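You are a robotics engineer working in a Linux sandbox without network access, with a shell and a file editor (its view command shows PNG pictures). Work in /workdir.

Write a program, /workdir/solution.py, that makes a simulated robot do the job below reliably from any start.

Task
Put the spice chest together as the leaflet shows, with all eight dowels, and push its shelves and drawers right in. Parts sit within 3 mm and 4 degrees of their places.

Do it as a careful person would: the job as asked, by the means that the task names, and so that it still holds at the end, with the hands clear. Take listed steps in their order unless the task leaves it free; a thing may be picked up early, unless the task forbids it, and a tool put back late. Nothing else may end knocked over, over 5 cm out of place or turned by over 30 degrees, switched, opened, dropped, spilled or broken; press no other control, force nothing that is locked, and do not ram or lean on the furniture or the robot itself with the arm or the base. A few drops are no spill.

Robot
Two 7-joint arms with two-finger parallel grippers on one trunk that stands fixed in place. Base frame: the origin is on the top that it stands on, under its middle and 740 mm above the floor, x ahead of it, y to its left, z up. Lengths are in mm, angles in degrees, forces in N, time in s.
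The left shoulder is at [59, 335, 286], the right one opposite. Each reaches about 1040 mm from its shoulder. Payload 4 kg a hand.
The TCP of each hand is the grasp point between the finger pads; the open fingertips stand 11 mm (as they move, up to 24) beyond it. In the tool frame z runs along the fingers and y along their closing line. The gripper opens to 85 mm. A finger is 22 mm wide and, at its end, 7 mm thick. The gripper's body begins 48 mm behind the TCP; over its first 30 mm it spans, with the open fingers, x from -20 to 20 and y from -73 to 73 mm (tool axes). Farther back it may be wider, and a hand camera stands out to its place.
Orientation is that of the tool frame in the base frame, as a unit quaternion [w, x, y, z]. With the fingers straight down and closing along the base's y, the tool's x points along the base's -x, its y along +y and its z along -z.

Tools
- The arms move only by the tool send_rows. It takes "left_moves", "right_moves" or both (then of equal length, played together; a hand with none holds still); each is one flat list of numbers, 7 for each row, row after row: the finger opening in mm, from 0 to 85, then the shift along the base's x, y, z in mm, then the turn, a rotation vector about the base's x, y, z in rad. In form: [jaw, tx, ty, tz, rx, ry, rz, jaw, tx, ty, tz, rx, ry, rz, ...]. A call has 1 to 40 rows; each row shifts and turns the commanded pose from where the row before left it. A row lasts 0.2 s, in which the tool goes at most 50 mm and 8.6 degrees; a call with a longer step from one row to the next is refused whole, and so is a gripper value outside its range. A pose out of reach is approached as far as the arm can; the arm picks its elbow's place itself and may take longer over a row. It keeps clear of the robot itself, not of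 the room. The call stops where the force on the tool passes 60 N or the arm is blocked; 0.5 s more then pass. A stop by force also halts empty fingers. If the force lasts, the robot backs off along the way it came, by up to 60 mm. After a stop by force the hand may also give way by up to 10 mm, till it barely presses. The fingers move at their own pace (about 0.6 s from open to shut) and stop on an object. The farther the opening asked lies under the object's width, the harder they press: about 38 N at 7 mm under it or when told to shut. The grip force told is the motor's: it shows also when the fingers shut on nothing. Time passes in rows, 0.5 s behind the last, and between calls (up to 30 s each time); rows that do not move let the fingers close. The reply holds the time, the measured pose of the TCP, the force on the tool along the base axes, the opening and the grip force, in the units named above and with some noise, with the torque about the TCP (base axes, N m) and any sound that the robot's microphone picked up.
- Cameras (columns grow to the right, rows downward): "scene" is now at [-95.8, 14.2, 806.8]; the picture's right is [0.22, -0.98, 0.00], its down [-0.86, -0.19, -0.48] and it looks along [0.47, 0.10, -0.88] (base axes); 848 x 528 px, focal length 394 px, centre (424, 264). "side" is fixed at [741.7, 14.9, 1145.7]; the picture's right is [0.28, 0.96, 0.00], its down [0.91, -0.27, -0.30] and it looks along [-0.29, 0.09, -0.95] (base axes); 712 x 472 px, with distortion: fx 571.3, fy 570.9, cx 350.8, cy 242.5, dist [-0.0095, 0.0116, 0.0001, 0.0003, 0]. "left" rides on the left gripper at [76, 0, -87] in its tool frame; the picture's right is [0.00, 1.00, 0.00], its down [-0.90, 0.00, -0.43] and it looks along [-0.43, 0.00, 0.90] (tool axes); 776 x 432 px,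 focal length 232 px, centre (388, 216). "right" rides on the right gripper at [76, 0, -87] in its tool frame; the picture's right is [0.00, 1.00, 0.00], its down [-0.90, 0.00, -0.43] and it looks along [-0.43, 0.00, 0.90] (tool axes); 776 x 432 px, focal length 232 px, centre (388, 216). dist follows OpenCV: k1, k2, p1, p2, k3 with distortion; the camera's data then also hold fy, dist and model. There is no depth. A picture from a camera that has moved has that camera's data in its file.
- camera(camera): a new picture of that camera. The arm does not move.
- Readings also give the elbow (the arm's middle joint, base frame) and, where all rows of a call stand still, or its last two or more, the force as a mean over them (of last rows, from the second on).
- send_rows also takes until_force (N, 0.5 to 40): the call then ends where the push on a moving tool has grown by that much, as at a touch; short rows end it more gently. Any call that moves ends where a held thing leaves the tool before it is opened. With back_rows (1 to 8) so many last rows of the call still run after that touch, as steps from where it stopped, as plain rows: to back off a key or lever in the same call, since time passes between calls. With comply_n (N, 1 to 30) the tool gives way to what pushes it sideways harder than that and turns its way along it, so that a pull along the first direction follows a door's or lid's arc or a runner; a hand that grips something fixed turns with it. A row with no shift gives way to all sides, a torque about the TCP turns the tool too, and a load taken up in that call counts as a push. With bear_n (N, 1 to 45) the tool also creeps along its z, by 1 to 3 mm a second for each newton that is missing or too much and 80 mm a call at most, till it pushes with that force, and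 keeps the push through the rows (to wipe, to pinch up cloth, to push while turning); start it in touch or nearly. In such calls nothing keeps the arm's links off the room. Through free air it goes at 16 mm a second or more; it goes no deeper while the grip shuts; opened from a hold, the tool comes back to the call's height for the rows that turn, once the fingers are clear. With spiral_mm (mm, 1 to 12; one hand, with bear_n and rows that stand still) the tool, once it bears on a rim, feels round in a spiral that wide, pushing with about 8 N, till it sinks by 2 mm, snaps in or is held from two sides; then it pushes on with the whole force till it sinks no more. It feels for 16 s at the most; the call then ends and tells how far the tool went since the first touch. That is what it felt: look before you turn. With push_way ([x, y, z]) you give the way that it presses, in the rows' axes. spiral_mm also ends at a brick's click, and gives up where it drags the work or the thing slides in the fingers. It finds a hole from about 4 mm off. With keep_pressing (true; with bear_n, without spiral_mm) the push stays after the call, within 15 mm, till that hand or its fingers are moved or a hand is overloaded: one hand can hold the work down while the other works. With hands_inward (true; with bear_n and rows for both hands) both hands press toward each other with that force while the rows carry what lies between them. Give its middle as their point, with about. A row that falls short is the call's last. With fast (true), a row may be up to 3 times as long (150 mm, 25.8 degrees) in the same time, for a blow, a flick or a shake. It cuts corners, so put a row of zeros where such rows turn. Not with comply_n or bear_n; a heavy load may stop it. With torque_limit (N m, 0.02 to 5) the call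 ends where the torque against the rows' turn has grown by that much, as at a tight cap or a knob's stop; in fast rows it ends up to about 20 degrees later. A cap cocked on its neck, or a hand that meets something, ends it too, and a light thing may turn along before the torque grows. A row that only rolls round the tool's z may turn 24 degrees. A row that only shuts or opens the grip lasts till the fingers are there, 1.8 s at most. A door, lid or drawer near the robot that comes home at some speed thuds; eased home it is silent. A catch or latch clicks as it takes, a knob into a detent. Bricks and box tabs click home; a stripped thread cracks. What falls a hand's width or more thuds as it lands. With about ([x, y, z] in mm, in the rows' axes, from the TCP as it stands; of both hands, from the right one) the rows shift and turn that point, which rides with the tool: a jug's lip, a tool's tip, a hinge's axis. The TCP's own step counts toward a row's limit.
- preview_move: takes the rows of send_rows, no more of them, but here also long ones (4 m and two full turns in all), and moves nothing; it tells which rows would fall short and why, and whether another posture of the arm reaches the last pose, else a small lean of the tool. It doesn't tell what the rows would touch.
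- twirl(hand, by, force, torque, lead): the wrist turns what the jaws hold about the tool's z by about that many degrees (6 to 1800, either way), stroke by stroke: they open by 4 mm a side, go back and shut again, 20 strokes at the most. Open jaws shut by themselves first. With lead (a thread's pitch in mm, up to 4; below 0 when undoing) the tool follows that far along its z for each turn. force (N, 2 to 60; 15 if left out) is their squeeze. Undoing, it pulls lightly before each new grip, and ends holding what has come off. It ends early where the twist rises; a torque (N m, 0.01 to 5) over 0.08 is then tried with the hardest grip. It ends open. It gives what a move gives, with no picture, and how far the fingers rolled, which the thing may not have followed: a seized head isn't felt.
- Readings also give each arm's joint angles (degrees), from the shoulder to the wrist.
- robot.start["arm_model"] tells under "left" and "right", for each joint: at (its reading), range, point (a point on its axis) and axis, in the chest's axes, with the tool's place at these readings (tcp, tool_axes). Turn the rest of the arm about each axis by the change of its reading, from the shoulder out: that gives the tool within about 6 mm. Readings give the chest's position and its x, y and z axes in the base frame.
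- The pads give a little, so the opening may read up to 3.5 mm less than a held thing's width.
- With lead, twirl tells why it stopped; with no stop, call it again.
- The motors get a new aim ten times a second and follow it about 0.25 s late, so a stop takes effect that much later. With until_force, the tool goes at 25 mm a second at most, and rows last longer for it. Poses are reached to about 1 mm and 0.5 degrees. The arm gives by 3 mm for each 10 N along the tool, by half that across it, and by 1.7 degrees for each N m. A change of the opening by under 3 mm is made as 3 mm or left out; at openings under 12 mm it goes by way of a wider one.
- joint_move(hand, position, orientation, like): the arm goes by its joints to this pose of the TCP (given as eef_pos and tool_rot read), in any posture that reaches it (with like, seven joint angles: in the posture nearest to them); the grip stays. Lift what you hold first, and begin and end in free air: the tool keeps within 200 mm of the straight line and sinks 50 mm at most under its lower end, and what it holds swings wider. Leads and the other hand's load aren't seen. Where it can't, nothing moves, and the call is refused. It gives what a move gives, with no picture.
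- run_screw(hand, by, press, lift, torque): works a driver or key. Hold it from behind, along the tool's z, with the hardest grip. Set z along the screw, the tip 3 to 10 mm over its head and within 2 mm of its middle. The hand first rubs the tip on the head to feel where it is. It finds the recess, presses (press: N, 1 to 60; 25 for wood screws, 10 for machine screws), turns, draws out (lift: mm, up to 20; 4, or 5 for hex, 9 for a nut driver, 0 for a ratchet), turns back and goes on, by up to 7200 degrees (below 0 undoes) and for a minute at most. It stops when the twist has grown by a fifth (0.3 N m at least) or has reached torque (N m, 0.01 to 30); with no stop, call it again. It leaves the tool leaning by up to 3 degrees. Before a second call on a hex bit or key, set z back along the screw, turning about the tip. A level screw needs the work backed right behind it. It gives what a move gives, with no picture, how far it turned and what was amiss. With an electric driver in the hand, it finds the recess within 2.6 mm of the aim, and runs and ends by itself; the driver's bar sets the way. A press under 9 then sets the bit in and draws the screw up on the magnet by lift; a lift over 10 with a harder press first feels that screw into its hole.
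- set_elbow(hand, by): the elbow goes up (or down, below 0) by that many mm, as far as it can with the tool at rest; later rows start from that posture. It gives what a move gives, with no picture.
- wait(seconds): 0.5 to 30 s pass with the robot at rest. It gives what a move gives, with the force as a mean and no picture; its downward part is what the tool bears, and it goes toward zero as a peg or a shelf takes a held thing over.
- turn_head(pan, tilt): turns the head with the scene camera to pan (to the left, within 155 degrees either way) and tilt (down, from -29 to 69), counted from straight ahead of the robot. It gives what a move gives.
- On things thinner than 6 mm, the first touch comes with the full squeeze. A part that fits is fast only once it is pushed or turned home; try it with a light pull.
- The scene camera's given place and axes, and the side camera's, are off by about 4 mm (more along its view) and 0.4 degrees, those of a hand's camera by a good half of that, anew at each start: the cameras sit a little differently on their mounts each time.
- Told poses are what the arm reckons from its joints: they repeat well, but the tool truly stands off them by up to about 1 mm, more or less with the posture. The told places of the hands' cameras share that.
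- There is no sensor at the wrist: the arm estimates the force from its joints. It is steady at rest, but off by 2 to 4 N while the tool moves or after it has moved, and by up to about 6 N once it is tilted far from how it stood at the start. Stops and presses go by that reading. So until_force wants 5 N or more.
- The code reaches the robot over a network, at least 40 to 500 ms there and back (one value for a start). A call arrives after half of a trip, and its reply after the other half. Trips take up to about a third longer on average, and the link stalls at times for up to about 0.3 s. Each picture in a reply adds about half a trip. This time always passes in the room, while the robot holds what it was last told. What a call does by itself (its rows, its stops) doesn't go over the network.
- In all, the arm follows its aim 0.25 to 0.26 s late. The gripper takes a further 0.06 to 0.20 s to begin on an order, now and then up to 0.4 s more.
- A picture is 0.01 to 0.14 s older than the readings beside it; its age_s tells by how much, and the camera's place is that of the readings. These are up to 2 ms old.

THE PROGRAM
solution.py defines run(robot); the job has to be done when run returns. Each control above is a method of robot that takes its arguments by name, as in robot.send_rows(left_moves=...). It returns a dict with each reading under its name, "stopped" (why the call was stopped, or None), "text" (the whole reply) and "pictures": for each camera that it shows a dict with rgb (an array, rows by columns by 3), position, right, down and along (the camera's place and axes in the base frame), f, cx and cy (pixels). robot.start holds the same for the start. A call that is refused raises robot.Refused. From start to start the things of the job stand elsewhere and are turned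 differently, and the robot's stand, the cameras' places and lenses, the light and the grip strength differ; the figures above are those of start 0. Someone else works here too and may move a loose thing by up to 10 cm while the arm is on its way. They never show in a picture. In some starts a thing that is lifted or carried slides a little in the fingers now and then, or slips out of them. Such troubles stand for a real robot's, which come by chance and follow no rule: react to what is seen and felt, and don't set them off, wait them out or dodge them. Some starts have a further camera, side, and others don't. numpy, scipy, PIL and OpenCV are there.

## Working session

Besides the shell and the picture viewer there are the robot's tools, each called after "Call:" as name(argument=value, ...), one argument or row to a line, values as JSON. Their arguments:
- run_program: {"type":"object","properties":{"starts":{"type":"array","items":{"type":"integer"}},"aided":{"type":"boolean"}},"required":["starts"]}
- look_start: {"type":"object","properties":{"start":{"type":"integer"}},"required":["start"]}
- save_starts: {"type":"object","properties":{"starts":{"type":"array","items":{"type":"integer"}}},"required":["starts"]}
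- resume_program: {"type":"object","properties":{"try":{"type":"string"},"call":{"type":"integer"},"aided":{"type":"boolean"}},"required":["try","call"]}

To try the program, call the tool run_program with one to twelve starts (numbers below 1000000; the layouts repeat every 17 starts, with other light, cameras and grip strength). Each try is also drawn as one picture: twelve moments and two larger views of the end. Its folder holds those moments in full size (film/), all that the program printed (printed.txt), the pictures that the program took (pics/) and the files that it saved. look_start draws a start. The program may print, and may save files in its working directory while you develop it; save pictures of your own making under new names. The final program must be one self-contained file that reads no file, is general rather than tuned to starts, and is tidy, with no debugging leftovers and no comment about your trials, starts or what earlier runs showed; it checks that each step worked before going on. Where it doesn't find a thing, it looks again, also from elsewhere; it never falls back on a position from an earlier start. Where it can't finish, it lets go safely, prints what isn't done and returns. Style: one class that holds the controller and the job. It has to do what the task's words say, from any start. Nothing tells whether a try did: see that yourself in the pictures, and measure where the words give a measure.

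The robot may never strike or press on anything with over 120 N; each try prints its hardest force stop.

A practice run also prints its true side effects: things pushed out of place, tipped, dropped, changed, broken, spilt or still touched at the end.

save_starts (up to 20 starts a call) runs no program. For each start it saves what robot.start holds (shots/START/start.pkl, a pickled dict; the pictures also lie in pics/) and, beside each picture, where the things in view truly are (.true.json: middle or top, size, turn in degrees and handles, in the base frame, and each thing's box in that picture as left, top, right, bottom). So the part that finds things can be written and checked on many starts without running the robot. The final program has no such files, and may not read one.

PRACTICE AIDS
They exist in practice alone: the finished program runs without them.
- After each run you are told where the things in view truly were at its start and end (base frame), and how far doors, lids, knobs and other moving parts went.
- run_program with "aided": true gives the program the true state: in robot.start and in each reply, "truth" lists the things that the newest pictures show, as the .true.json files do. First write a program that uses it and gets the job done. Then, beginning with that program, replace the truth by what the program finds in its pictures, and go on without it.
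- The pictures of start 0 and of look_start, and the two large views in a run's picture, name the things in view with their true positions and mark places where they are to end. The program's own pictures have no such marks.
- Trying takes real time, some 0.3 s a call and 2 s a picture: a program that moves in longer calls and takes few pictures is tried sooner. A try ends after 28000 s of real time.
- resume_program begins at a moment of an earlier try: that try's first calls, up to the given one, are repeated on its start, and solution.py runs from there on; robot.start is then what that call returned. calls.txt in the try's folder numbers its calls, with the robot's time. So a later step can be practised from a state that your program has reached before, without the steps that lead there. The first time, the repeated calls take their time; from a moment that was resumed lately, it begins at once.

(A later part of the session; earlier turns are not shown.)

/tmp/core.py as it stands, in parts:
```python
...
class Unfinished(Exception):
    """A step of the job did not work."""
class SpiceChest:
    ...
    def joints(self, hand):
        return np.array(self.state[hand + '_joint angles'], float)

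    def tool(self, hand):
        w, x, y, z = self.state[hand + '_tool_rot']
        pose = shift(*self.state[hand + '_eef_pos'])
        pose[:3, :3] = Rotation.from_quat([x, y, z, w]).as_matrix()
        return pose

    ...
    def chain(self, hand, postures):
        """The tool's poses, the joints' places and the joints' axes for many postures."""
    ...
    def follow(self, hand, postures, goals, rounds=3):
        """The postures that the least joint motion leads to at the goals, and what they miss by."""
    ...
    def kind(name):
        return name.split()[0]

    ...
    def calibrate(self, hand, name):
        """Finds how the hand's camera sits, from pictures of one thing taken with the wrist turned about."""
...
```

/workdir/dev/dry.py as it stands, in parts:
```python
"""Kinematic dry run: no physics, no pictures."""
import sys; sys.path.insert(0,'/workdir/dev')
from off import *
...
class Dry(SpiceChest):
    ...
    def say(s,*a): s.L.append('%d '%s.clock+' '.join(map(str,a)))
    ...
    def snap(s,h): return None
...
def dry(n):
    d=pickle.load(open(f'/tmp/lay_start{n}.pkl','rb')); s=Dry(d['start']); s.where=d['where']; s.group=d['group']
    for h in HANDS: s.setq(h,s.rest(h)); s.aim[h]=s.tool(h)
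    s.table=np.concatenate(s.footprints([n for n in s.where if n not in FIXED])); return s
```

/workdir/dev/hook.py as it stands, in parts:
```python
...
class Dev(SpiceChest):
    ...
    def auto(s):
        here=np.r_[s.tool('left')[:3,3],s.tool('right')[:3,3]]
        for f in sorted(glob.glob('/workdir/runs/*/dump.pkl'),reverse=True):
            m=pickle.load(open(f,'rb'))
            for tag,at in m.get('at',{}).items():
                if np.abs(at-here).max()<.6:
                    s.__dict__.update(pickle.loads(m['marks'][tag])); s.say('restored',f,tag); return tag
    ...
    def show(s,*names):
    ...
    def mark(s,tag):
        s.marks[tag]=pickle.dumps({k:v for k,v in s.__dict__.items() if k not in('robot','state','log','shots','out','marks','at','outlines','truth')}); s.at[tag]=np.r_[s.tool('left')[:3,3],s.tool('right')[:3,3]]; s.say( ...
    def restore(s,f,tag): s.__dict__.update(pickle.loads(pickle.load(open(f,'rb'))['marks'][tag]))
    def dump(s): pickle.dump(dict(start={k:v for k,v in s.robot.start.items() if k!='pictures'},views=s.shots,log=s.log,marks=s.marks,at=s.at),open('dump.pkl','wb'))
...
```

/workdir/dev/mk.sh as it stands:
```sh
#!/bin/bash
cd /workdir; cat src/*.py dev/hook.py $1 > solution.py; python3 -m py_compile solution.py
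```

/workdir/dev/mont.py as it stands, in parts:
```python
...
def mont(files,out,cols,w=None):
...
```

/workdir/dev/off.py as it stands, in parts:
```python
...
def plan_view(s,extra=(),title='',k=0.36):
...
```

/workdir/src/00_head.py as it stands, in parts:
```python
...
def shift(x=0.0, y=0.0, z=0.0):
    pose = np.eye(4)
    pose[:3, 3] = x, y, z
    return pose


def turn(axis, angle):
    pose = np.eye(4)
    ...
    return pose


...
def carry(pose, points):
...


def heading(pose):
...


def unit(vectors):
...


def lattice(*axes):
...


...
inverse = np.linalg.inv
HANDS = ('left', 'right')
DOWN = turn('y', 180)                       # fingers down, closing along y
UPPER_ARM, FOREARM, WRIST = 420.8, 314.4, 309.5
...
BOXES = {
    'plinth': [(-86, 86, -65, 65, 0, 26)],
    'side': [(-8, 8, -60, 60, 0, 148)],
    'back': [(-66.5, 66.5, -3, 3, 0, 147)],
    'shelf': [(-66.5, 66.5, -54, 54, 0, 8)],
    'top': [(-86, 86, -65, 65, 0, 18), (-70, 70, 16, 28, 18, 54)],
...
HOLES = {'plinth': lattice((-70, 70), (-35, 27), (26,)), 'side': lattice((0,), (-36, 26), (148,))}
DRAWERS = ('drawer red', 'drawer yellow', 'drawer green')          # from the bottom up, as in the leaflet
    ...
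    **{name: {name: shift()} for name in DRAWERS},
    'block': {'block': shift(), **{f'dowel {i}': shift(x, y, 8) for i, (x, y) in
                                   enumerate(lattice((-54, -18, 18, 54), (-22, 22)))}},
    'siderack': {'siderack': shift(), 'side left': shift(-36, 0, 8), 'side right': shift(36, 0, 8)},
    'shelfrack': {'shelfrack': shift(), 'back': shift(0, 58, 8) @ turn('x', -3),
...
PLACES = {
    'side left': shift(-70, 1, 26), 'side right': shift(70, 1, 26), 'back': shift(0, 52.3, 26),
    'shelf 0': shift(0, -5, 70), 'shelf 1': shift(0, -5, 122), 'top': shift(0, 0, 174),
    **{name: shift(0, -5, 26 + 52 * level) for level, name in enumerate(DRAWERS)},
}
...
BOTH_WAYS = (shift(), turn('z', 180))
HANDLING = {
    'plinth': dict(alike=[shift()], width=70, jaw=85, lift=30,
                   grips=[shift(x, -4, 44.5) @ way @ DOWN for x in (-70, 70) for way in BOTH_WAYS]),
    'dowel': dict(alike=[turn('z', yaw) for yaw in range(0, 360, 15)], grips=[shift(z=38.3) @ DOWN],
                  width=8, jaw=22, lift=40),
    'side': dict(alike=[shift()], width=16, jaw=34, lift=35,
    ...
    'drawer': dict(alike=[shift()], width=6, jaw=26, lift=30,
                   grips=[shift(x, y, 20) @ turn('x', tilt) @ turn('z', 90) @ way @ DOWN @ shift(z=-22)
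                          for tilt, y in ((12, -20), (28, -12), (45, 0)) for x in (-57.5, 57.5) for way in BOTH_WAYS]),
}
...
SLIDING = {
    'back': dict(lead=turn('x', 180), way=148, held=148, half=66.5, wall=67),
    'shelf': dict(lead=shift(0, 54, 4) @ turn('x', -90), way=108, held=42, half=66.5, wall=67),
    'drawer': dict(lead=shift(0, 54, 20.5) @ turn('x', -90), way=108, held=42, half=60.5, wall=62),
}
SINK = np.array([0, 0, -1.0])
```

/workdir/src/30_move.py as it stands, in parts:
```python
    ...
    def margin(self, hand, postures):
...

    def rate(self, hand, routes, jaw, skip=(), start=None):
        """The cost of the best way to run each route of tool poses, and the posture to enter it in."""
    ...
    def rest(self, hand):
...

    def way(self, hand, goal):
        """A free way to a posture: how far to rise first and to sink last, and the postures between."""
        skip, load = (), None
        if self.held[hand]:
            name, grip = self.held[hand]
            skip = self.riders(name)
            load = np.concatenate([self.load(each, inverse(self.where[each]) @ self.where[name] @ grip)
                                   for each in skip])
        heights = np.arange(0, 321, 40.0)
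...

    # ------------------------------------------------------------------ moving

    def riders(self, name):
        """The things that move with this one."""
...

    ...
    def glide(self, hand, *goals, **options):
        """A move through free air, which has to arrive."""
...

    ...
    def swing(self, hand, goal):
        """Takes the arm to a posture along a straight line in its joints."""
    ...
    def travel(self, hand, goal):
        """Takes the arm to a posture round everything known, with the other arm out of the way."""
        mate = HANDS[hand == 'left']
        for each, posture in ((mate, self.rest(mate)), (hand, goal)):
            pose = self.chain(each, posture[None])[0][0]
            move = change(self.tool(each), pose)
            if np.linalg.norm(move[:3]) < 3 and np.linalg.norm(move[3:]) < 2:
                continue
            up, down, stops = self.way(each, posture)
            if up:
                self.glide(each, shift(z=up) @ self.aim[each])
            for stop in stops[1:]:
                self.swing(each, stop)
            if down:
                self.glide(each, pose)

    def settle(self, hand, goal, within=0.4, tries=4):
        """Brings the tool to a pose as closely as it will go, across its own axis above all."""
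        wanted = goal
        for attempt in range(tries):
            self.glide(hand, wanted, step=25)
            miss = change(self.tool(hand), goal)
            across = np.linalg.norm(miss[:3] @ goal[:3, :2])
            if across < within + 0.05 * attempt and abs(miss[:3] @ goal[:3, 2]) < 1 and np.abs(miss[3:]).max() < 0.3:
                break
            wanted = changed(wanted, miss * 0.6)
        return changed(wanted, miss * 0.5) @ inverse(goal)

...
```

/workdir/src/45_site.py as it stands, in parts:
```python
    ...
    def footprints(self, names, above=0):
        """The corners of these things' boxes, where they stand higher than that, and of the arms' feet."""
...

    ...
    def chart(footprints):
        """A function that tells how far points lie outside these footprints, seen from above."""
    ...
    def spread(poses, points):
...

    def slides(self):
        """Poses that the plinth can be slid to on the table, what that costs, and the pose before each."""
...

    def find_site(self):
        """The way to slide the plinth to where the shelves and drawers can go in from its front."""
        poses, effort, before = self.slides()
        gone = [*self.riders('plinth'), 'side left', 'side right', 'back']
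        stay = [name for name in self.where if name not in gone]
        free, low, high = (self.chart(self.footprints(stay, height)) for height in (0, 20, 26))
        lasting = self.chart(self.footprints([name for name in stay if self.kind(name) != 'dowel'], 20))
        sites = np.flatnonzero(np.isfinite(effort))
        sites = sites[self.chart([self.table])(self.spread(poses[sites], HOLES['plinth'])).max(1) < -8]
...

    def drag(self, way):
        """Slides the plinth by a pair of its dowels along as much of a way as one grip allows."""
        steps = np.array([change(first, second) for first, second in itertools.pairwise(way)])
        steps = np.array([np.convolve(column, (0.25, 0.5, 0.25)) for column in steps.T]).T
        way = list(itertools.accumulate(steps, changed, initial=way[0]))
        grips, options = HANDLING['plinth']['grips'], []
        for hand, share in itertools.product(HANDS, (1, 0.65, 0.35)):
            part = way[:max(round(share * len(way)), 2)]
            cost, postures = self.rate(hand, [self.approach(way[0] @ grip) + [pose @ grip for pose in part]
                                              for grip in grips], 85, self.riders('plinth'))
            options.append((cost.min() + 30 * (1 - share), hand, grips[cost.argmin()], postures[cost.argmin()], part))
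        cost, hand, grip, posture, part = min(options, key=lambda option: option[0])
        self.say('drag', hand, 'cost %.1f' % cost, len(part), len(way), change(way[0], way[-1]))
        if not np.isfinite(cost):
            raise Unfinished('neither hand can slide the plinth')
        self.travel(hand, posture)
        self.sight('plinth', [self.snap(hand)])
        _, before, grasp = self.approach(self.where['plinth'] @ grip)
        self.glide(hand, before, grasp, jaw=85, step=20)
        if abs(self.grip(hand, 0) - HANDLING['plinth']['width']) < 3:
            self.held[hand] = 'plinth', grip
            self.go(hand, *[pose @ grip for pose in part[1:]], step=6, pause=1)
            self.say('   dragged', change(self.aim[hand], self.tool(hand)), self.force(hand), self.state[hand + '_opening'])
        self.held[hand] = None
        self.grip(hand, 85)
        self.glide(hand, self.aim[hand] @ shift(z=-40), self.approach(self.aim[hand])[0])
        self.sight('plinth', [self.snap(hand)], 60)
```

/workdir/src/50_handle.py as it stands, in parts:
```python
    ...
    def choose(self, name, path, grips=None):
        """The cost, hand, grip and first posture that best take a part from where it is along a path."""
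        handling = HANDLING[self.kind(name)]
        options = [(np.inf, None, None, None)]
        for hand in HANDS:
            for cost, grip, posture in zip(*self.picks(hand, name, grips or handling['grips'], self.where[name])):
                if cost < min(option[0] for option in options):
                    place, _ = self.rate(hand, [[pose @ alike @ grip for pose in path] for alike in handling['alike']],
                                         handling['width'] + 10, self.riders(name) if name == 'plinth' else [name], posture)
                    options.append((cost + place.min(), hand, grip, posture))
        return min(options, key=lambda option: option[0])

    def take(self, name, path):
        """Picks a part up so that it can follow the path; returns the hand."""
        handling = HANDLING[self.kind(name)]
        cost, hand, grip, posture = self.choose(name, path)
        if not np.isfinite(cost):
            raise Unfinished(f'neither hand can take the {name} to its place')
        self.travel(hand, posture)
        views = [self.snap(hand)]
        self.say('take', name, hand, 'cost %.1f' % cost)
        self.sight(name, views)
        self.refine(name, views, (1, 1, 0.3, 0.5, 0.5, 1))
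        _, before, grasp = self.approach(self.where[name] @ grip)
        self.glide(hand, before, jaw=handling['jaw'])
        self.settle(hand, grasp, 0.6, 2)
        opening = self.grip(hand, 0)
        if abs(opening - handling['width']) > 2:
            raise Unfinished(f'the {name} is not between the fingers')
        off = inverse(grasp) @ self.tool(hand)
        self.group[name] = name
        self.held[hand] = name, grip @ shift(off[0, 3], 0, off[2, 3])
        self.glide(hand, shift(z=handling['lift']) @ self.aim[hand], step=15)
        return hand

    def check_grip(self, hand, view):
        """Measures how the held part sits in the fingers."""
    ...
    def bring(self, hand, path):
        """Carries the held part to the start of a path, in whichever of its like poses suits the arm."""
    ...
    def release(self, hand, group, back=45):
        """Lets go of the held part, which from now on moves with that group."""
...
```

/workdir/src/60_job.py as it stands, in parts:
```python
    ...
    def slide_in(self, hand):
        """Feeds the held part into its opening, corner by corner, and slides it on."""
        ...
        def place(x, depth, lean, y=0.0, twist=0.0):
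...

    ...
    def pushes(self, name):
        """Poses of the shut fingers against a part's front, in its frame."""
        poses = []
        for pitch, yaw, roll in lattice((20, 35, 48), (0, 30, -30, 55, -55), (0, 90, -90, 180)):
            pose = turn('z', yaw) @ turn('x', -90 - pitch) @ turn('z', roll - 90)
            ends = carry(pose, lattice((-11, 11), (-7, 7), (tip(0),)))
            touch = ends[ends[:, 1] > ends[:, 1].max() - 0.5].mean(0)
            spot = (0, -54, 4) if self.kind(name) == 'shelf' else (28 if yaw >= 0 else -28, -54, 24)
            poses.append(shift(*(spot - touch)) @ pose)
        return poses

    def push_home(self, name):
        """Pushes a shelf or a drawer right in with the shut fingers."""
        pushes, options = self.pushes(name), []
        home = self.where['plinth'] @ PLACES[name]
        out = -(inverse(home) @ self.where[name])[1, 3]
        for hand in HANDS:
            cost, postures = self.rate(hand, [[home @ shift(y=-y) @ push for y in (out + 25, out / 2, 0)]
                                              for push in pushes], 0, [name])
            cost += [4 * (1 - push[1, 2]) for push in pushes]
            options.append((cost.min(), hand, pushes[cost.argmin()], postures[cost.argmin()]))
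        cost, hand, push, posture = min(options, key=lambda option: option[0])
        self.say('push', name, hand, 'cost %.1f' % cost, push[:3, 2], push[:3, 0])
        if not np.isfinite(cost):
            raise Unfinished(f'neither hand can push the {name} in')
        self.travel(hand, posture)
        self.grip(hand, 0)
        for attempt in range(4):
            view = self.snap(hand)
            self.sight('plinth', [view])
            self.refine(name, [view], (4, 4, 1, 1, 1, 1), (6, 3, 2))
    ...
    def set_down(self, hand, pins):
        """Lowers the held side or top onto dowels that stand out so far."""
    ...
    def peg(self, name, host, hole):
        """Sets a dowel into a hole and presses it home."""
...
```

```bash
cd /workdir && python3 - <<'E'
p='src/00_head.py'; t=open(p).read()
t=t.replace("""grips=[shift(x, y, 20) @ turn('x', tilt)""","""grips=[shift(x, y, 21) @ turn('x', tilt)""").replace("((12, -20), (28, -12), (45, 0)) for x in (-57.5, 57.5) for way in BOTH_WAYS]),","""((12, -20), (28, -9), (45, 4)) for x in (-57.5, 57.5) for way in BOTH_WAYS],
                   others=[wall @ shift(0, np.sign(tilt) * 6, 21) @ turn('x', tilt) @ turn('z', 90) @ way @ DOWN @ shift(z=-22)
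                           for tilt in (0, 25, -25, 45, -45) for way in BOTH_WAYS
                           for wall in (shift(-57.5, 3), shift(57.5, 3), shift(0, 51) @ turn('z', 90))]),""")
open(p,'w').write(t)
p='src/30_move.py'; t=open(p).read()
a=t.index("    def way(self"); b=t.index("    # ------------------------------------------------------------------ moving")
t=t[:a]+'''    def exits(self, hand, posture, skip, load):
        """The postures, 40 mm apart, on the best straight way up and out from one, and the room in each."""
        pose = self.chain(hand, posture[None])[0][0]
        inward = unit((self.arms[hand]['shoulder'] - pose[:3, 3]) * (1, 1, 0))
        options = []
        for rank, aside in enumerate((0 * inward, 0.5 * inward, -pose[:3, 2], -0.5 * inward, 1.5 * inward)):
            step, stack = 40 * unit(aside - SINK), [posture]
            while len(stack) < 9:
                (ahead,), (miss,) = self.follow(hand, stack[-1][None], (shift(*step * len(stack)) @ pose)[None])
                if miss > 0.5 or self.margin(hand, ahead) < 4 or ahead[3] < 18:
                    break
                stack.append(ahead)
            room = self.room(hand, np.array(stack), self.jaw[hand], skip, load)
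            count = np.argmax(np.r_[room, -99] < min(room[0], 10) - 3)
            options.append((min(room[:count].max(), 50) + min(count, 6) * step[2] / 8 - 4 * rank, stack[:count], room))
            if options[-1][0] > 75:
                break
        return max(options, key=lambda option: option[0])[1:]

    def way(self, hand, goal):
        """The postures of a free way to a goal; the tool goes straight to the first and from the last."""
        skip, load = (), None
        if self.held[hand]:
            skip = self.riders(self.held[hand][0])
            load = np.concatenate([self.load(each, inverse(self.where[each]) @ self.tool(hand)) for each in skip])
        (outs, out_room), (ins, in_room) = (self.exits(hand, each, skip, load) for each in (self.joints(hand), goal))
        options, chance = [], np.random.default_rng(0)
        for (up, first), (down, last) in itertools.product(enumerate(outs), enumerate(ins)):
            middle, needed = (first + last) / 2, np.clip(min(out_room[up], in_room[down]) - 2, 12, 25)
            arch = np.array([0, -1, 0, 0, 0, 0.5 * np.sign(middle[5]), 0])
            detours = [[], [middle + 20 * arch], [middle + 40 * arch]]
            if up == len(outs) - 1 and down == len(ins) - 1:
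                detours += [[middle + 25 * arch + each] for each in chance.normal(0, 30, (150, 7))]
            for detour in detours:
                stops = [first, *detour, last]
                effort = np.abs(np.diff(stops, axis=0)).max(1).sum() / 20 + (up + down) / 5 + 0.6 * bool(up) + 0.6 * bool(down)
                options.append((effort + sum(np.abs(each - middle).sum() for each in detour) / 8, needed, stops))
        fallback = 0, None
        for _, needed, stops in sorted(options, key=lambda option: option[0]):
            path = np.concatenate([np.linspace(a, b, int(np.abs(b - a).max() / 3) + 4)
                                   for a, b in itertools.pairwise(stops)])
            if self.margin(hand, path).min() < min(3, self.margin(hand, stops[0])):
                continue
            room = self.room(hand, path, self.jaw[hand], skip, load).min()
            if room >= needed:
                return stops
            if room > fallback[0] + 1:
                fallback = room, stops
        if fallback[1] is None:
            raise Unfinished(f'the {hand} arm finds no free way')
        self.say('   tight way', fallback[0])
        return fallback[1]

'''+t[b:]
a=t.index("            up, down, stops = self.way"); b=t.index("    def settle")
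t=t[:a]+'''            stops = self.way(each, posture)
            if np.any(stops[0] != self.joints(each)):
                self.glide(each, self.chain(each, stops[0][None])[0][0])
            for stop in stops[1:]:
                self.swing(each, stop)
            if np.any(stops[-1] != posture):
                self.glide(each, pose)

'''+t[b:]
open(p,'w').write(t)

p='src/45_site.py'; t=open(p).read()
a=t.index("    def find_site"); b=t.index("    def drag")
t=t[:a]+'''    def site_cost(self, chest):
        """How hard it would be to put the shelves and the drawers into a chest that stands there."""
        now = self.where
        self.where = {name: pose for name, pose in now.items() if name not in self.riders('plinth')}
        self.where.update({name: chest @ PLACES[name] for name in ('side left', 'side right', 'back')}, plinth=chest)
        cost = 0
        for name in ('shelf 0', 'shelf 1'):
            if np.isfinite(cost):
                cost += self.choose(name, self.path(name))[0] / 2
                self.where[name] = chest @ PLACES[name]
        if np.isfinite(cost):
            cost += self.choose_push('shelf 0', 66)[0] / 3
            self.where = {name: pose for name, pose in self.where.items() if self.kind(name) != 'dowel'}
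            self.where['top'] = chest @ PLACES['top']
            for name in DRAWERS[::2]:
                places = [self.placings(hand, name).min() for hand in HANDS]
                cost += (min(places) + min(max(places), 15) / 2 + self.choose_push(name, 66)[0]) / 3
        self.where = now
        return cost

    def find_site(self):
        """The way to slide the plinth to where the shelves and drawers can go in from its front."""
        poses, effort, before = self.slides()
        gone = [*self.riders('plinth'), 'side left', 'side right', 'back']
        stay = [name for name in self.where if name not in gone]
        free, high = (self.chart(self.footprints(stay, height)) for height in (0, 24))
        lasting = self.chart(self.footprints([name for name in stay if self.kind(name) != 'dowel'], 24))
        sites = np.flatnonzero(np.isfinite(effort))
        sites = sites[self.chart([self.table])(self.spread(poses[sites], HOLES['plinth'])).max(1) < -8]
        room = np.minimum(free(self.spread(poses[sites], self.rim(-86, 86, -65, 65))).min(1),
                          lasting(self.spread(poses[sites], self.rim(-76, 76, -205, -65))).min(1))
        sites, room = sites[room > 5], room[room > 5]
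        outlay = effort[sites] / 25 + np.maximum(25 - room, 0) / 6
        grips, promise = HANDLING['shelf']['grips'], []
        for hand in HANDS:
            shoulder = self.arms[hand]['shoulder']
            reach = np.linalg.norm(poses[sites, :2, 3] - shoulder[:2], axis=1)
            picks = np.max([self.picks(hand, name, grips, self.where[name], gone)[0] for name in ('shelf 0', 'shelf 1')], 0)
            for grip, pick in zip(grips, picks):
                lane = np.array([carry(pose @ grip, lattice((0,), (0,), np.linspace(-WRIST, -90, 6)))
                                 for pose in self.path('shelf 0', shift())])
                gap = high(self.spread(poses[sites], lane.reshape(-1, 3))).min(1)
                span = np.linalg.norm(self.spread(poses[sites], lane[:, 0]) - shoulder, axis=2)
                cost = (outlay + pick + np.maximum(55 - gap, 0) / 4 + np.maximum(span.max(1) - 640, 0) / 25
                        + np.maximum(np.abs(reach - 460) - 90, 0) / 25)
                cost[(gap < 25) | (span.min(1) < 300) | (span.max(1) > 715) | (reach > 640) | (reach < 280)] = np.inf
                promise.append(cost)
        promise, options = np.min(promise, 0), []
        while np.isfinite(promise).any() and len(options) < 80 and sum(np.isfinite(cost) for cost, _ in options) < 10:
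            k = promise.argmin()
            options.append((outlay[k] + self.site_cost(poses[sites[k]]), sites[k]))
            apart = np.linalg.norm(poses[sites] - poses[sites[k]], axis=1)
            promise += 4 * (np.hypot(apart[:, 3], 120 * apart[:, 0]) < 45)
            promise[np.hypot(apart[:, 3], 120 * apart[:, 0]) < 20] = np.inf
        cost, site = min(options, default=(np.inf, None))
        self.say('sites', np.round([cost for cost, _ in options]))
        if not np.isfinite(cost):
            raise Unfinished('there is no room to slide the shelves in')
        way = [site]
        while before[way[0]] >= 0:
            way.insert(0, before[way[0]])
        return list(poses[way])

'''+t[b:]
t+='''
    def placings(self, hand, name):
        """For each grip on a part, the cost of taking it along its last way in."""
        handling = HANDLING[self.kind(name)]
        return self.rate(hand, [[pose @ grip for pose in self.path(name)] for grip in handling['grips']],
                         handling['width'] + 10, [name], self.rest(hand))[0]

    def fetch(self, name):
        """Moves a drawer or the top to a free spot from which a hand can take it to its place."""
        handling = HANDLING[self.kind(name)]
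        apron = carry(self.where['plinth'], lattice((-110, 110), (-230, 0), (0,)))
        free = self.chart(self.footprints([each for each in self.where if each != name]) + [apron])
        spots = np.array([shift(x, y) @ turn('z', yaw) for x, y, yaw in
                          lattice(range(100, 800, 25), range(-700, 701, 25), range(0, 360, 30))])
        rim = self.spread(spots, self.rim(*(BOXES['top'][0][:4] if name == 'top' else (-61, 61, -72, 54))))
        room = free(rim).min(1)
        keep = (room > 8) & (free(spots[:, :3, 3]) > 50) & (self.chart([self.table])(rim).max(1) < 10)
        spots, room, options = spots[keep], room[keep], []
        for hand in HANDS:
            places = self.placings(hand, name)
            usable = np.argsort(places)[:min(np.isfinite(places).sum(), 4)]
            reach = [np.linalg.norm(spots[:, :2, 3] - self.arms[each]['shoulder'][:2], axis=1) for each in (hand, *HANDS)]
            promise = (np.maximum(np.abs(reach[0] - 450) - 100, 0) / 20 + np.maximum(np.max(reach, 0) - 600, 0) / 40
                       + np.maximum(35 - room, 0) / 5)
            for _ in range(min(25, len(spots)) if len(usable) else 0):
                k = promise.argmin()
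                picks = self.picks(hand, name, [handling['grips'][each] for each in usable], spots[k])[0]
                options.append(((picks + places[usable]).min() + max(35 - room[k], 0) / 5, spots[k]))
                apart = np.linalg.norm(spots - spots[k], axis=1)
                promise += 10 * (np.hypot(apart[:, 3], 80 * apart[:, 0]) < 60)
        options = sorted((option for option in options if np.isfinite(option[0])), key=lambda option: option[0])
        plans = []
        for cost, spot in options:
            path = [shift(z=50) @ spot, spot]
            plan = self.choose(name, path, handling.get('others'))
            if np.isfinite(plan[0]):
                plans.append((cost + plan[0], path))
            if len(plans) == 5:
                break
        if not plans:
            raise Unfinished(f'the {name} cannot be brought within reach')
        cost, path = min(plans, key=lambda plan: plan[0])
        self.say('fetch', name, '%.1f' % cost, path[1][:2, 3], heading(path[1]))
        hand = self.take(name, path, handling.get('others'))
        self.bring(hand, path)
        self.check_grip(hand, self.snap(hand))
        self.glide(hand, shift(z=8) @ path[1] @ self.held[hand][1], shift(z=-1) @ path[1] @ self.held[hand][1], step=15)
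        self.release(hand, name)
        self.where[name] = path[1]
'''
open(p,'w').write(t)
p='src/50_handle.py'; t=open(p).read()
t=t.replace("def take(self, name, path):","def take(self, name, path, grips=None):").replace("self.choose(name, path)\n","self.choose(name, path, grips)\n").replace("handling['width'] + 10, self.riders(name) if name == 'plinth' else [name], posture)","handling['width'] + 10, [name], posture)")
open(p,'w').write(t)
p='src/60_job.py'; t=open(p).read()
a=t.index("    def push_home"); b=t.index("        self.say('push', name")
t=t[:a]+'''    def choose_push(self, name, out):
        """The cost, hand, pose on the part and first posture that best push it in from so far out."""
        pushes, options = self.pushes(name), []
        home = self.where['plinth'] @ PLACES[name]
        for hand in HANDS:
            cost, postures = self.rate(hand, [[home @ shift(y=-y) @ push for y in (out + 25, out / 2, 0)]
                                              for push in pushes], 0, [name])
            cost += [4 * (1 - push[1, 2]) for push in pushes]
            options.append((cost.min(), hand, pushes[cost.argmin()], postures[cost.argmin()]))
        return min(options, key=lambda option: option[0])

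    def push_home(self, name):
        """Pushes a shelf or a drawer right in with the shut fingers."""
        home = self.where['plinth'] @ PLACES[name]
        cost, hand, push, posture = self.choose_push(name, -(inverse(home) @ self.where[name])[1, 3])
'''+t[b:]
t=t.replace("for pitch, yaw, roll in lattice((20, 35, 48), (0, 30, -30, 55, -55), (0, 90, -90, 180)):","for pitch, yaw, roll in lattice((22, 35, 48), (0, 30, -30, 55, -55), (0, 90, -90)):")
open(p,'w').write(t)
E
cat > /tmp/t.py <<'E'
import sys; sys.path.insert(0,'/workdir/dev')
from dry import *
from multiprocessing import Pool
import traceback
def one(n):
    s=dry(n); t=time.time(); im=None
    try:
        D=sorted([f'dowel {i}' for i in range(8)],key=lambda d:-s.chart([s.table])(s.where[d][:3,3]))
        for hole in HOLES['plinth']: s.peg(D.pop(0),'plinth',hole)
        s.drag(s.find_site())
        for name in ('side left','side right'):
            for d in [n for n in s.riders('plinth') if 'dowel' in n and np.linalg.norm((s.where[n]-s.path(name)[-1])[:2,3])<50]: del s.where[d],s.group[d]
            h=s.take(name,s.path(name)); s.bring(h,s.path(name)); s.set_down(h,19); s.release(h,'plinth'); s.where[name]=s.path(name)[-1]
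        for name in ('back','shelf 0','shelf 1'):
            h=s.take(name,s.path(name)); s.bring(h,s.path(name)); s.slide_in(h); s.release(h,'plinth')
            if name!='back': s.push_home(name)
        for host in ('side left','side right'):
            for hole in HOLES['side']: s.peg(D.pop(0),host,hole)
        todo=['top']; first=True
        while todo:
            cost,name=min((s.choose(n,s.path(n))[0],n) for n in todo); todo.remove(name)
            if cost>25: s.fetch(name)
            h=s.take(name,s.path(name)); s.bring(h,s.path(name))
            if name=='top': s.set_down(h,15); s.release(h,'plinth'); todo=list(DRAWERS); im=plan_view(s,title=str(n))
            else: s.slide_in(h); s.release(h,'plinth'); s.push_home(name)
    except Exception as e: s.say('!!',traceback.format_exc()[-200:])
    return '== %d %.0fs clock %d: '%(n,time.time()-t,s.clock)+' | '.join(l.split(' ',1)[1].replace('take ','').replace('cost ','').replace('right','R').replace('left','L').split('[')[0] if '!!' not in l and 'sites' not in l else l for l in s.L if any(k in l for k in ('!!','take','push ','drag ','fetch','tight','sites')) and 'dowel' not in l), im if im is not None else plan_view(s)
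ims=[]
with Pool(2) as p:
    for o,im in p.imap(one,[int(a) for a in sys.argv[1:]]): print(o); ims.append(im)
mont(ims,'/tmp/m.png',4,390)
E
cp /tmp/t.py dev/dryall.py; OMP_NUM_THREADS=1 python3 dev/dryall.py 19 17 18 20 21 24 28
```

```text
== 19 41s clock 578: 72 sites [inf 20. inf inf inf inf 20. 26. 26. inf 21. 21. 26. inf inf 21. 23. inf 31.] | drag L 2.7 27 27  | side L R 3.7 | side R R 2.2 | back L 4.7 | shelf 0 R 20.1 | push shelf 0 R 2.1  | shelf 1 R 10.2 | push shelf 1 R 2.0  | top L 6.9 | drawer yellow L 3.2 | push drawer yellow R 2.9  | drawer green L 10.1 | push drawer green R 2.9  | fetch drawer red 7.1  | drawer red L 3.5 | drawer red L 2.2 | push drawer red R 3.2 
== 17 37s clock 566: 69 sites [19. 19. 16. 20. 17. 16. 17. 21. 18. 17.] | drag L 1.2 18 18  | side L R 4.0 | side R R 1.9 | back L 5.7 | shelf 0 R 13.6 | push shelf 0 R 1.1  | shelf 1 R 7.5 | push shelf 1 R 1.1  | top L 6.2 | drawer yellow L 5.3 | push drawer yellow R 2.4  | drawer green L 6.3 | push drawer green R 2.4  | fetch drawer red 6.1  | drawer red L 2.7 | drawer red L 2.6 | push drawer red R 2.5 
== 18 34s clock 542: 74 sites [23. 22. 24. 26. 23. inf 24. 19. 25. 28. 40.] | drag L 2.9 7 7  | side L L 2.6 | side R L 1.3 | back L 4.6 | shelf 0 R 17.6 | push shelf 0 R 1.4  | shelf 1 R 10.6 | push shelf 1 R 2.1  | top L 3.5 | drawer yellow L 4.0 | push drawer yellow R 3.1  | drawer green L 8.4 | push drawer green R 3.0  | drawer red L 9.0 | push drawer red R 3.3 
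== 20 35s clock 553: 79 sites [31. 16. 17. 17. 20. 17. 22. 22. 23. 17.] | drag L 2.0 10 10  | side L L 2.8 | side R L 3.3 | back L 4.0 | shelf 0 R 13.7 | push shelf 0 R 1.0  | shelf 1 R 9.9 | push shelf 1 R 1.6  | top L 3.1 | drawer green L 7.1 | push drawer green R 2.3  | drawer yellow L 10.0 | push drawer yellow R 2.3  | fetch drawer red 10.9  | drawer red L 7.0 | drawer red L 4.8 | push drawer red R 2.5 
== 21 47s clock 585: 71 sites [16. 15. 16. 16. 16. 16. 19. 21. 17. 16.] | drag R 1.7 19 19  | side L R 3.3 | side R R 2.3 | back L 6.0 | shelf 0 R 11.3 | push shelf 0 R 1.3  | shelf 1 R 7.5 | push shelf 1 R 1.2  | top L 3.1 | drawer yellow L 5.2 |    tight way 9.99996280670166 | push drawer yellow R 2.8  | fetch drawer green 7.0  | drawer green L 3.0 | drawer green L 2.6 | push drawer green R 2.7  | fetch drawer red 9.6  | drawer red L 6.0 | drawer red L 7.5 |    tight way 7.19999885559082 | push drawer red R 3.0 
== 24 38s clock 548: 69 sites [inf inf inf inf 26. inf 32. inf inf 28. 33. inf inf inf 35. 27. inf inf inf inf inf inf inf 31. 34. inf inf 41. 25.] | drag R 0.5 10 10  | side L R 3.9 | side R R 4.7 | back R 4.5 | shelf 0 R 19.0 | push shelf 0 R 1.4  | shelf 1 R 10.9 | push shelf 1 R 1.4  | top R 4.0 | drawer yellow R 5.6 | push drawer yellow R 3.3  | drawer green R 9.8 | push drawer green R 2.3  | fetch drawer red 9.3  | drawer red L 5.1 | drawer red R 9.6 | push drawer red R 4.0 
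== 28 36s clock 533: 70 sites [inf inf 34. inf inf inf inf inf inf inf inf inf inf 28. inf inf inf inf inf 31. inf inf 27. inf inf inf 34. 44. inf inf inf inf inf inf inf 30. inf 45. inf inf inf inf inf inf inf inf inf inf inf 49. 40.] | drag R 0.9 16 16  | side L R 6.6 | side R R 7.9 | back R 3.9 | shelf 0 R 27.0 | push shelf 0 R 2.5  | shelf 1 R 4.6 | push shelf 1 R 0.9  | top R 6.1 | drawer yellow R 3.2 | push drawer yellow R 1.9  | drawer green R 9.6 | push drawer green R 1.9  | fetch drawer red 7.5  | drawer red L 1.9 | drawer red R 4.1 | push drawer red R 2.5 
```

```bash
cd /workdir && ls src runs | tr '\n' ' ' && cat > src/70_run.py <<'E'

    # ------------------------------------------------------------------ the job

    def next_dowel(self):
        """The dowel in the block that stands nearest to the table's edge."""
        outside = self.chart([self.table])
        return max((name for name in self.riders('block') if name != 'block'),
                   key=lambda name: outside(self.where[name][:3, 3]))

    def mount_part(self, name):
        """Takes a side, the back, a shelf, the top or a drawer to its place."""
        kind = self.kind(name)
        if kind in ('top', 'drawer') and self.choose(name, self.path(name))[0] > 20:
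            self.fetch(name)
        hand = self.take(name, self.path(name))
        self.bring(hand, self.path(name))
        self.mark(name + ' brought')
        if kind in SLIDING:
            self.slide_in(hand)
        else:
            self.set_down(hand, 19 if kind == 'side' else 15)
            for dowel in self.riders('plinth'):
                if self.kind(dowel) == 'dowel' and (kind == 'top' or np.linalg.norm(
                        (self.where[dowel] - self.where[name])[:2, 3]) < 50):
                    del self.where[dowel], self.group[dowel]
        self.release(hand, 'plinth')
        if kind in ('shelf', 'drawer'):
            self.push_home(name)
        self.where[name] = self.where['plinth'] @ PLACES[name]
        self.show(kind, 'plinth')

    def steps(self):
        yield 'survey', self.survey
        for hand in HANDS:
            yield f'camera {hand}', lambda: self.say('cal', self.calibrate(hand, 'plinth'), self.mount[hand], self.where['plinth'][2, 3])
        for number, hole in enumerate(HOLES['plinth']):
            yield f'plinth dowel {number}', lambda: self.peg(self.next_dowel(), 'plinth', hole)
        yield 'site', lambda: self.drag(self.find_site())
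        for name in ('side left', 'side right', 'back', 'shelf 0', 'shelf 1'):
            yield name, lambda: self.mount_part(name)
        for host in ('side left', 'side right'):
            for number, hole in enumerate(HOLES['side']):
                yield f'{host} dowel {number}', lambda: self.peg(self.next_dowel(), host, hole)
        yield 'top', lambda: self.mount_part('top')
        for number in range(3):
            yield f'drawer {number}', lambda: self.mount_part(min(
                (name for name in DRAWERS if self.group[name] != 'plinth'), key=lambda name: self.choose(name, self.path(name))[0]))
E
cat > /tmp/b.py <<'E'
def body(s):
    tag=s.auto() if s.state['clock']>1 else None
    for name,step in s.steps():
        if tag:
            if name==tag: tag=None
            continue
        step(); s.mark(name)
E
python3 - <<'E'
p='/workdir/dev/hook.py'; t=open(p).read()
t=t.replace("'outlines','truth')}); s.at","'outlines','truth')}); s.dump(); s.at").replace("s.dump(); s.at[tag]=np.r_[s.tool('left')[:3,3],s.tool('right')[:3,3]];","s.at[tag]=np.r_[s.tool('left')[:3,3],s.tool('right')[:3,3]];")
open(p,'w').write(t)
E
dev/mk.sh /tmp/b.py
```

```text
runs: 002_start1 003_start1 004_start1 005_start1 006_start1 007_start1 008_start1 009_start1 010_start17 010_start18 010_start24 010_start28 011_start19 011_start20 011_start21 012_start19 013_start19 014_start19 015_start19 016_start19  src: 00_head.py 10_arm.py 20_see.py 25_search.py 30_move.py 40_find.py 45_site.py 50_handle.py 60_job.py 
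```

Call:
run_program(
  starts=[34,36,37,41],
  aided=true,
)

```text
start 34: the program ran to its end; ended at 579 s after 361 calls; force stops 0; side effects: chest shelf is still touched; picture: runs/017_start34/film.png
truly, at the start (base frame, mm): chest plinth middle [436.0, 34.0, 13.0], turned 133.0 degrees; chest side middle [113.0, 129.0, 82.0], turned 21.0 degrees; chest side middle [180.0, 154.0, 82.0], turned -159.0 degrees; chest back middle [65.0, -83.0, 82.0], turned 41.0 degrees; chest shelf middle [143.0, -174.0, 62.0], turned 41.0 degrees; chest shelf middle [105.0, -130.0, 62.0], turned 41.0 degrees; fluted dowel middle [268.0, -116.0, 26.0], turned 55.0 degrees; fluted dowel middle [289.0, -87.0, 26.0], turned 55.0 degrees; fluted dowel middle [309.0, -58.0, 26.0], turned 55.0 degrees; fluted dowel middle [330.0, -28.0, 26.0], turned 55.0 degrees; fluted dowel middle [232.0, -91.0, 26.0], turned 55.0 degrees; fluted dowel middle [253.0, -61.0, 26.0], turned 55.0 degrees; fluted dowel middle [274.0, -32.0, 26.0], turned 55.0 degrees; fluted dowel middle [294.0, -3.0, 26.0], turned 55.0 degrees; chest top middle [625.0, 491.0, 27.0], turned -135.0 degrees; spice drawer middle [707.0, 328.0, 21.0], turned 95.0 degrees
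truly, at the end (base frame, mm): chest plinth middle [405.0, 88.0, 13.0], turned 28.0 degrees; chest side middle [342.0, 56.0, 100.0], turned 28.0 degrees; chest side middle [466.0, 121.0, 100.0], turned -152.0 degrees; chest back middle [381.0, 134.0, 100.0], turned 27.0 degrees; chest shelf middle [407.0, 83.0, 74.0], turned -152.0 degrees; chest shelf middle [466.0, -22.0, 126.0], turned -149.0 degrees; fluted dowel middle [359.0, 24.0, 28.0], turned -32.0 degrees; fluted dowel middle [330.0, 79.0, 28.0], turned -17.0 degrees; fluted dowel middle [483.0, 90.0, 28.0], turned -49.0 degrees; fluted dowel middle [454.0, 145.0, 28.0], turned -30.0 degrees; fluted dowel middle [232.0, -91.0, 26.0], turned 55.0 degrees; fluted dowel middle [253.0, -61.0, 26.0], turned 55.0 degrees; fluted dowel middle [274.0, -32.0, 26.0], turned 55.0 degrees; fluted dowel middle [294.0, -3.0, 26.0], turned 55.0 degrees; chest top middle [625.0, 491.0, 27.0], turned -135.0 degrees; spice drawer middle [707.0, 328.0, 21.0], turned 95.0 degrees
FAILED Unfinished('the shelf 1 does not go into its opening')

start 36: the program ran to its end; ended at 405 s after 224 calls; force stops 0; side effects: none; picture: runs/017_start36/film.png
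truly, at the start (base frame, mm): chest plinth middle [426.0, 67.0, 13.0], turned -129.0 degrees; chest side middle [148.0, 29.0, 82.0], turned 46.0 degrees; chest side middle [199.0, 81.0, 82.0], turned -134.0 degrees; chest back middle [99.0, -102.0, 82.0], turned 26.0 degrees; chest shelf middle [151.0, -210.0, 62.0], turned 26.0 degrees; chest shelf middle [126.0, -158.0, 62.0], turned 26.0 degrees; fluted dowel middle [428.0, -159.0, 26.0], turned 47.0 degrees; fluted dowel middle [453.0, -133.0, 26.0], turned 47.0 degrees; fluted dowel middle [477.0, -106.0, 26.0], turned 47.0 degrees; fluted dowel middle [502.0, -80.0, 26.0], turned 47.0 degrees; fluted dowel middle [396.0, -129.0, 26.0], turned 47.0 degrees; fluted dowel middle [420.0, -103.0, 26.0], turned 47.0 degrees; fluted dowel middle [445.0, -76.0, 26.0], turned 47.0 degrees; fluted dowel middle [469.0, -50.0, 26.0], turned 47.0 degrees; chest top middle [699.0, 469.0, 27.0], turned -121.0 degrees; spice drawer middle [781.0, 291.0, 21.0], turned 123.0 degrees
truly, at the end (base frame, mm): chest plinth middle [401.0, 80.0, 13.0], turned 56.0 degrees; chest side middle [361.0, 23.0, 100.0], turned 56.0 degrees; chest side middle [203.0, 76.0, 82.0], turned -134.0 degrees; chest back middle [99.0, -102.0, 82.0], turned 26.0 degrees; chest shelf middle [151.0, -210.0, 62.0], turned 26.0 degrees; chest shelf middle [126.0, -158.0, 62.0], turned 26.0 degrees; fluted dowel middle [391.0, 3.0, 28.0], turned -79.0 degrees; fluted dowel middle [340.0, 38.0, 28.0], turned -136.0 degrees; fluted dowel middle [470.0, 118.0, 28.0], turned -110.0 degrees; fluted dowel middle [419.0, 153.0, 27.0], turned -109.0 degrees; fluted dowel middle [395.0, -130.0, 26.0], turned 47.0 degrees; fluted dowel middle [420.0,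 -103.0, 26.0], turned 47.0 degrees; fluted dowel middle [444.0, -77.0, 26.0], turned 47.0 degrees; fluted dowel middle [469.0, -51.0, 26.0], turned 47.0 degrees; chest top middle [699.0, 469.0, 27.0], turned -121.0 degrees; spice drawer middle [781.0, 291.0, 21.0], turned 123.0 degrees
FAILED Unfinished('the right hand was stopped: stopped in row 3 (right hand): the held thing left the tool; the commanded pose is now the measured one')

start 37: the program ran to its end; ended at 231 s after 153 calls; force stops 0; side effects: none; picture: runs/017_start37/film.png
truly, at the start (base frame, mm): chest plinth middle [421.0, 104.0, 13.0], turned -38.0 degrees; chest side middle [241.0, -47.0, 82.0], turned 44.0 degrees; chest side middle [293.0, 3.0, 82.0], turned -136.0 degrees; chest back middle [60.0, -145.0, 82.0], turned 73.0 degrees; chest shelf middle [174.0, -179.0, 62.0], turned 73.0 degrees; chest shelf middle [119.0, -163.0, 62.0], turned 73.0 degrees; fluted dowel middle [306.0, -240.0, 26.0], turned 40.0 degrees; fluted dowel middle [333.0, -217.0, 26.0], turned 40.0 degrees; fluted dowel middle [361.0, -194.0, 26.0], turned 40.0 degrees; fluted dowel middle [388.0, -171.0, 26.0], turned 40.0 degrees; fluted dowel middle [277.0, -207.0, 26.0], turned 40.0 degrees; fluted dowel middle [305.0, -184.0, 26.0], turned 40.0 degrees; fluted dowel middle [333.0, -160.0, 26.0], turned 40.0 degrees; fluted dowel middle [360.0, -137.0, 26.0], turned 40.0 degrees; chest top middle [660.0, 399.0, 27.0], turned 33.0 degrees; spice drawer middle [896.0, 361.0, 21.0], turned 98.0 degrees
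truly, at the end (base frame, mm): chest plinth middle [421.0, 104.0, 13.0], turned -38.0 degrees; chest side middle [241.0, -47.0, 82.0], turned 44.0 degrees; chest side middle [293.0, 3.0, 82.0], turned -136.0 degrees; chest back middle [60.0, -145.0, 82.0], turned 73.0 degrees; chest shelf middle [174.0, -179.0, 62.0], turned 73.0 degrees; chest shelf middle [119.0, -163.0, 62.0], turned 73.0 degrees; fluted dowel middle [383.0, 169.0, 28.0], turned 97.0 degrees; fluted dowel middle [454.0, 33.0, 27.0], turned 82.0 degrees; fluted dowel middle [344.0, 120.0, 28.0], turned 51.0 degrees; fluted dowel middle [388.0, -172.0, 26.0], turned 51.0 degrees; fluted dowel middle [277.0, -206.0, 26.0], turned 40.0 degrees; fluted dowel middle [305.0, -183.0, 26.0], turned 40.0 degrees; fluted dowel middle [333.0, -160.0, 26.0], turned 40.0 degrees; fluted dowel middle [360.0, -137.0, 26.0], turned 40.0 degrees; chest top middle [660.0, 399.0, 27.0], turned 33.0 degrees; spice drawer middle [896.0, 361.0, 21.0], turned 98.0 degrees
FAILED Unfinished('the left hand was stopped: stopped in row 3 (left hand): the held thing left the tool; the commanded pose is now the measured one')

start 41: the program ran to its end; ended at 335 s after 228 calls; force stops 0; side effects: chest side right is still touched; picture: runs/017_start41/film.png
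truly, at the start (base frame, mm): chest plinth middle [496.0, -261.0, 13.0], turned -19.0 degrees; chest side middle [297.0, -328.0, 82.0], turned 114.0 degrees; chest side middle [268.0, -262.0, 82.0], turned -66.0 degrees; chest back middle [248.0, -579.0, 82.0], turned 97.0 degrees; chest shelf middle [367.0, -565.0, 62.0], turned 97.0 degrees; chest shelf middle [309.0, -572.0, 62.0], turned 97.0 degrees; fluted dowel middle [510.0, -528.0, 26.0], turned 71.0 degrees; fluted dowel middle [521.0, -494.0, 26.0], turned 71.0 degrees; fluted dowel middle [533.0, -460.0, 26.0], turned 71.0 degrees; fluted dowel middle [545.0, -426.0, 26.0], turned 71.0 degrees; fluted dowel middle [468.0, -514.0, 26.0], turned 71.0 degrees; fluted dowel middle [480.0, -480.0, 26.0], turned 71.0 degrees; fluted dowel middle [492.0, -446.0, 26.0], turned 71.0 degrees; fluted dowel middle [503.0, -412.0, 26.0], turned 71.0 degrees; chest top middle [413.0, 208.0, 27.0], turned 86.0 degrees; spice drawer middle [595.0, 219.0, 21.0], turned 70.0 degrees
truly, at the end (base frame, mm): chest plinth middle [514.0, -208.0, 13.0], turned 31.0 degrees; chest side middle [453.0, -243.0, 100.0], turned 31.0 degrees; chest side middle [572.0, -170.0, 125.0], turned -148.0 degrees; chest back middle [248.0, -579.0, 82.0], turned 97.0 degrees; chest shelf middle [367.0, -565.0, 62.0], turned 97.0 degrees; chest shelf middle [309.0, -572.0, 62.0], turned 97.0 degrees; chest top middle [413.0, 208.0, 27.0], turned 86.0 degrees; spice drawer middle [595.0, 219.0, 21.0], turned 70.0 degrees; spice drawer middle [405.0, -31.0, 21.0], turned 90.0 degrees; spice drawer middle [584.0, -19.0, 21.0], turned -111.0 degrees; dowel block middle [506.0, -470.0, 10.0], turned 71.0 degrees; side rack middle [282.0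, -295.0, 15.0], turned 114.0 degrees; spice chest leaflet middle [206.0, 63.0, 133.0], turned 94.0 degrees
FAILED Unfinished('the side right does not go onto its dowels')
```

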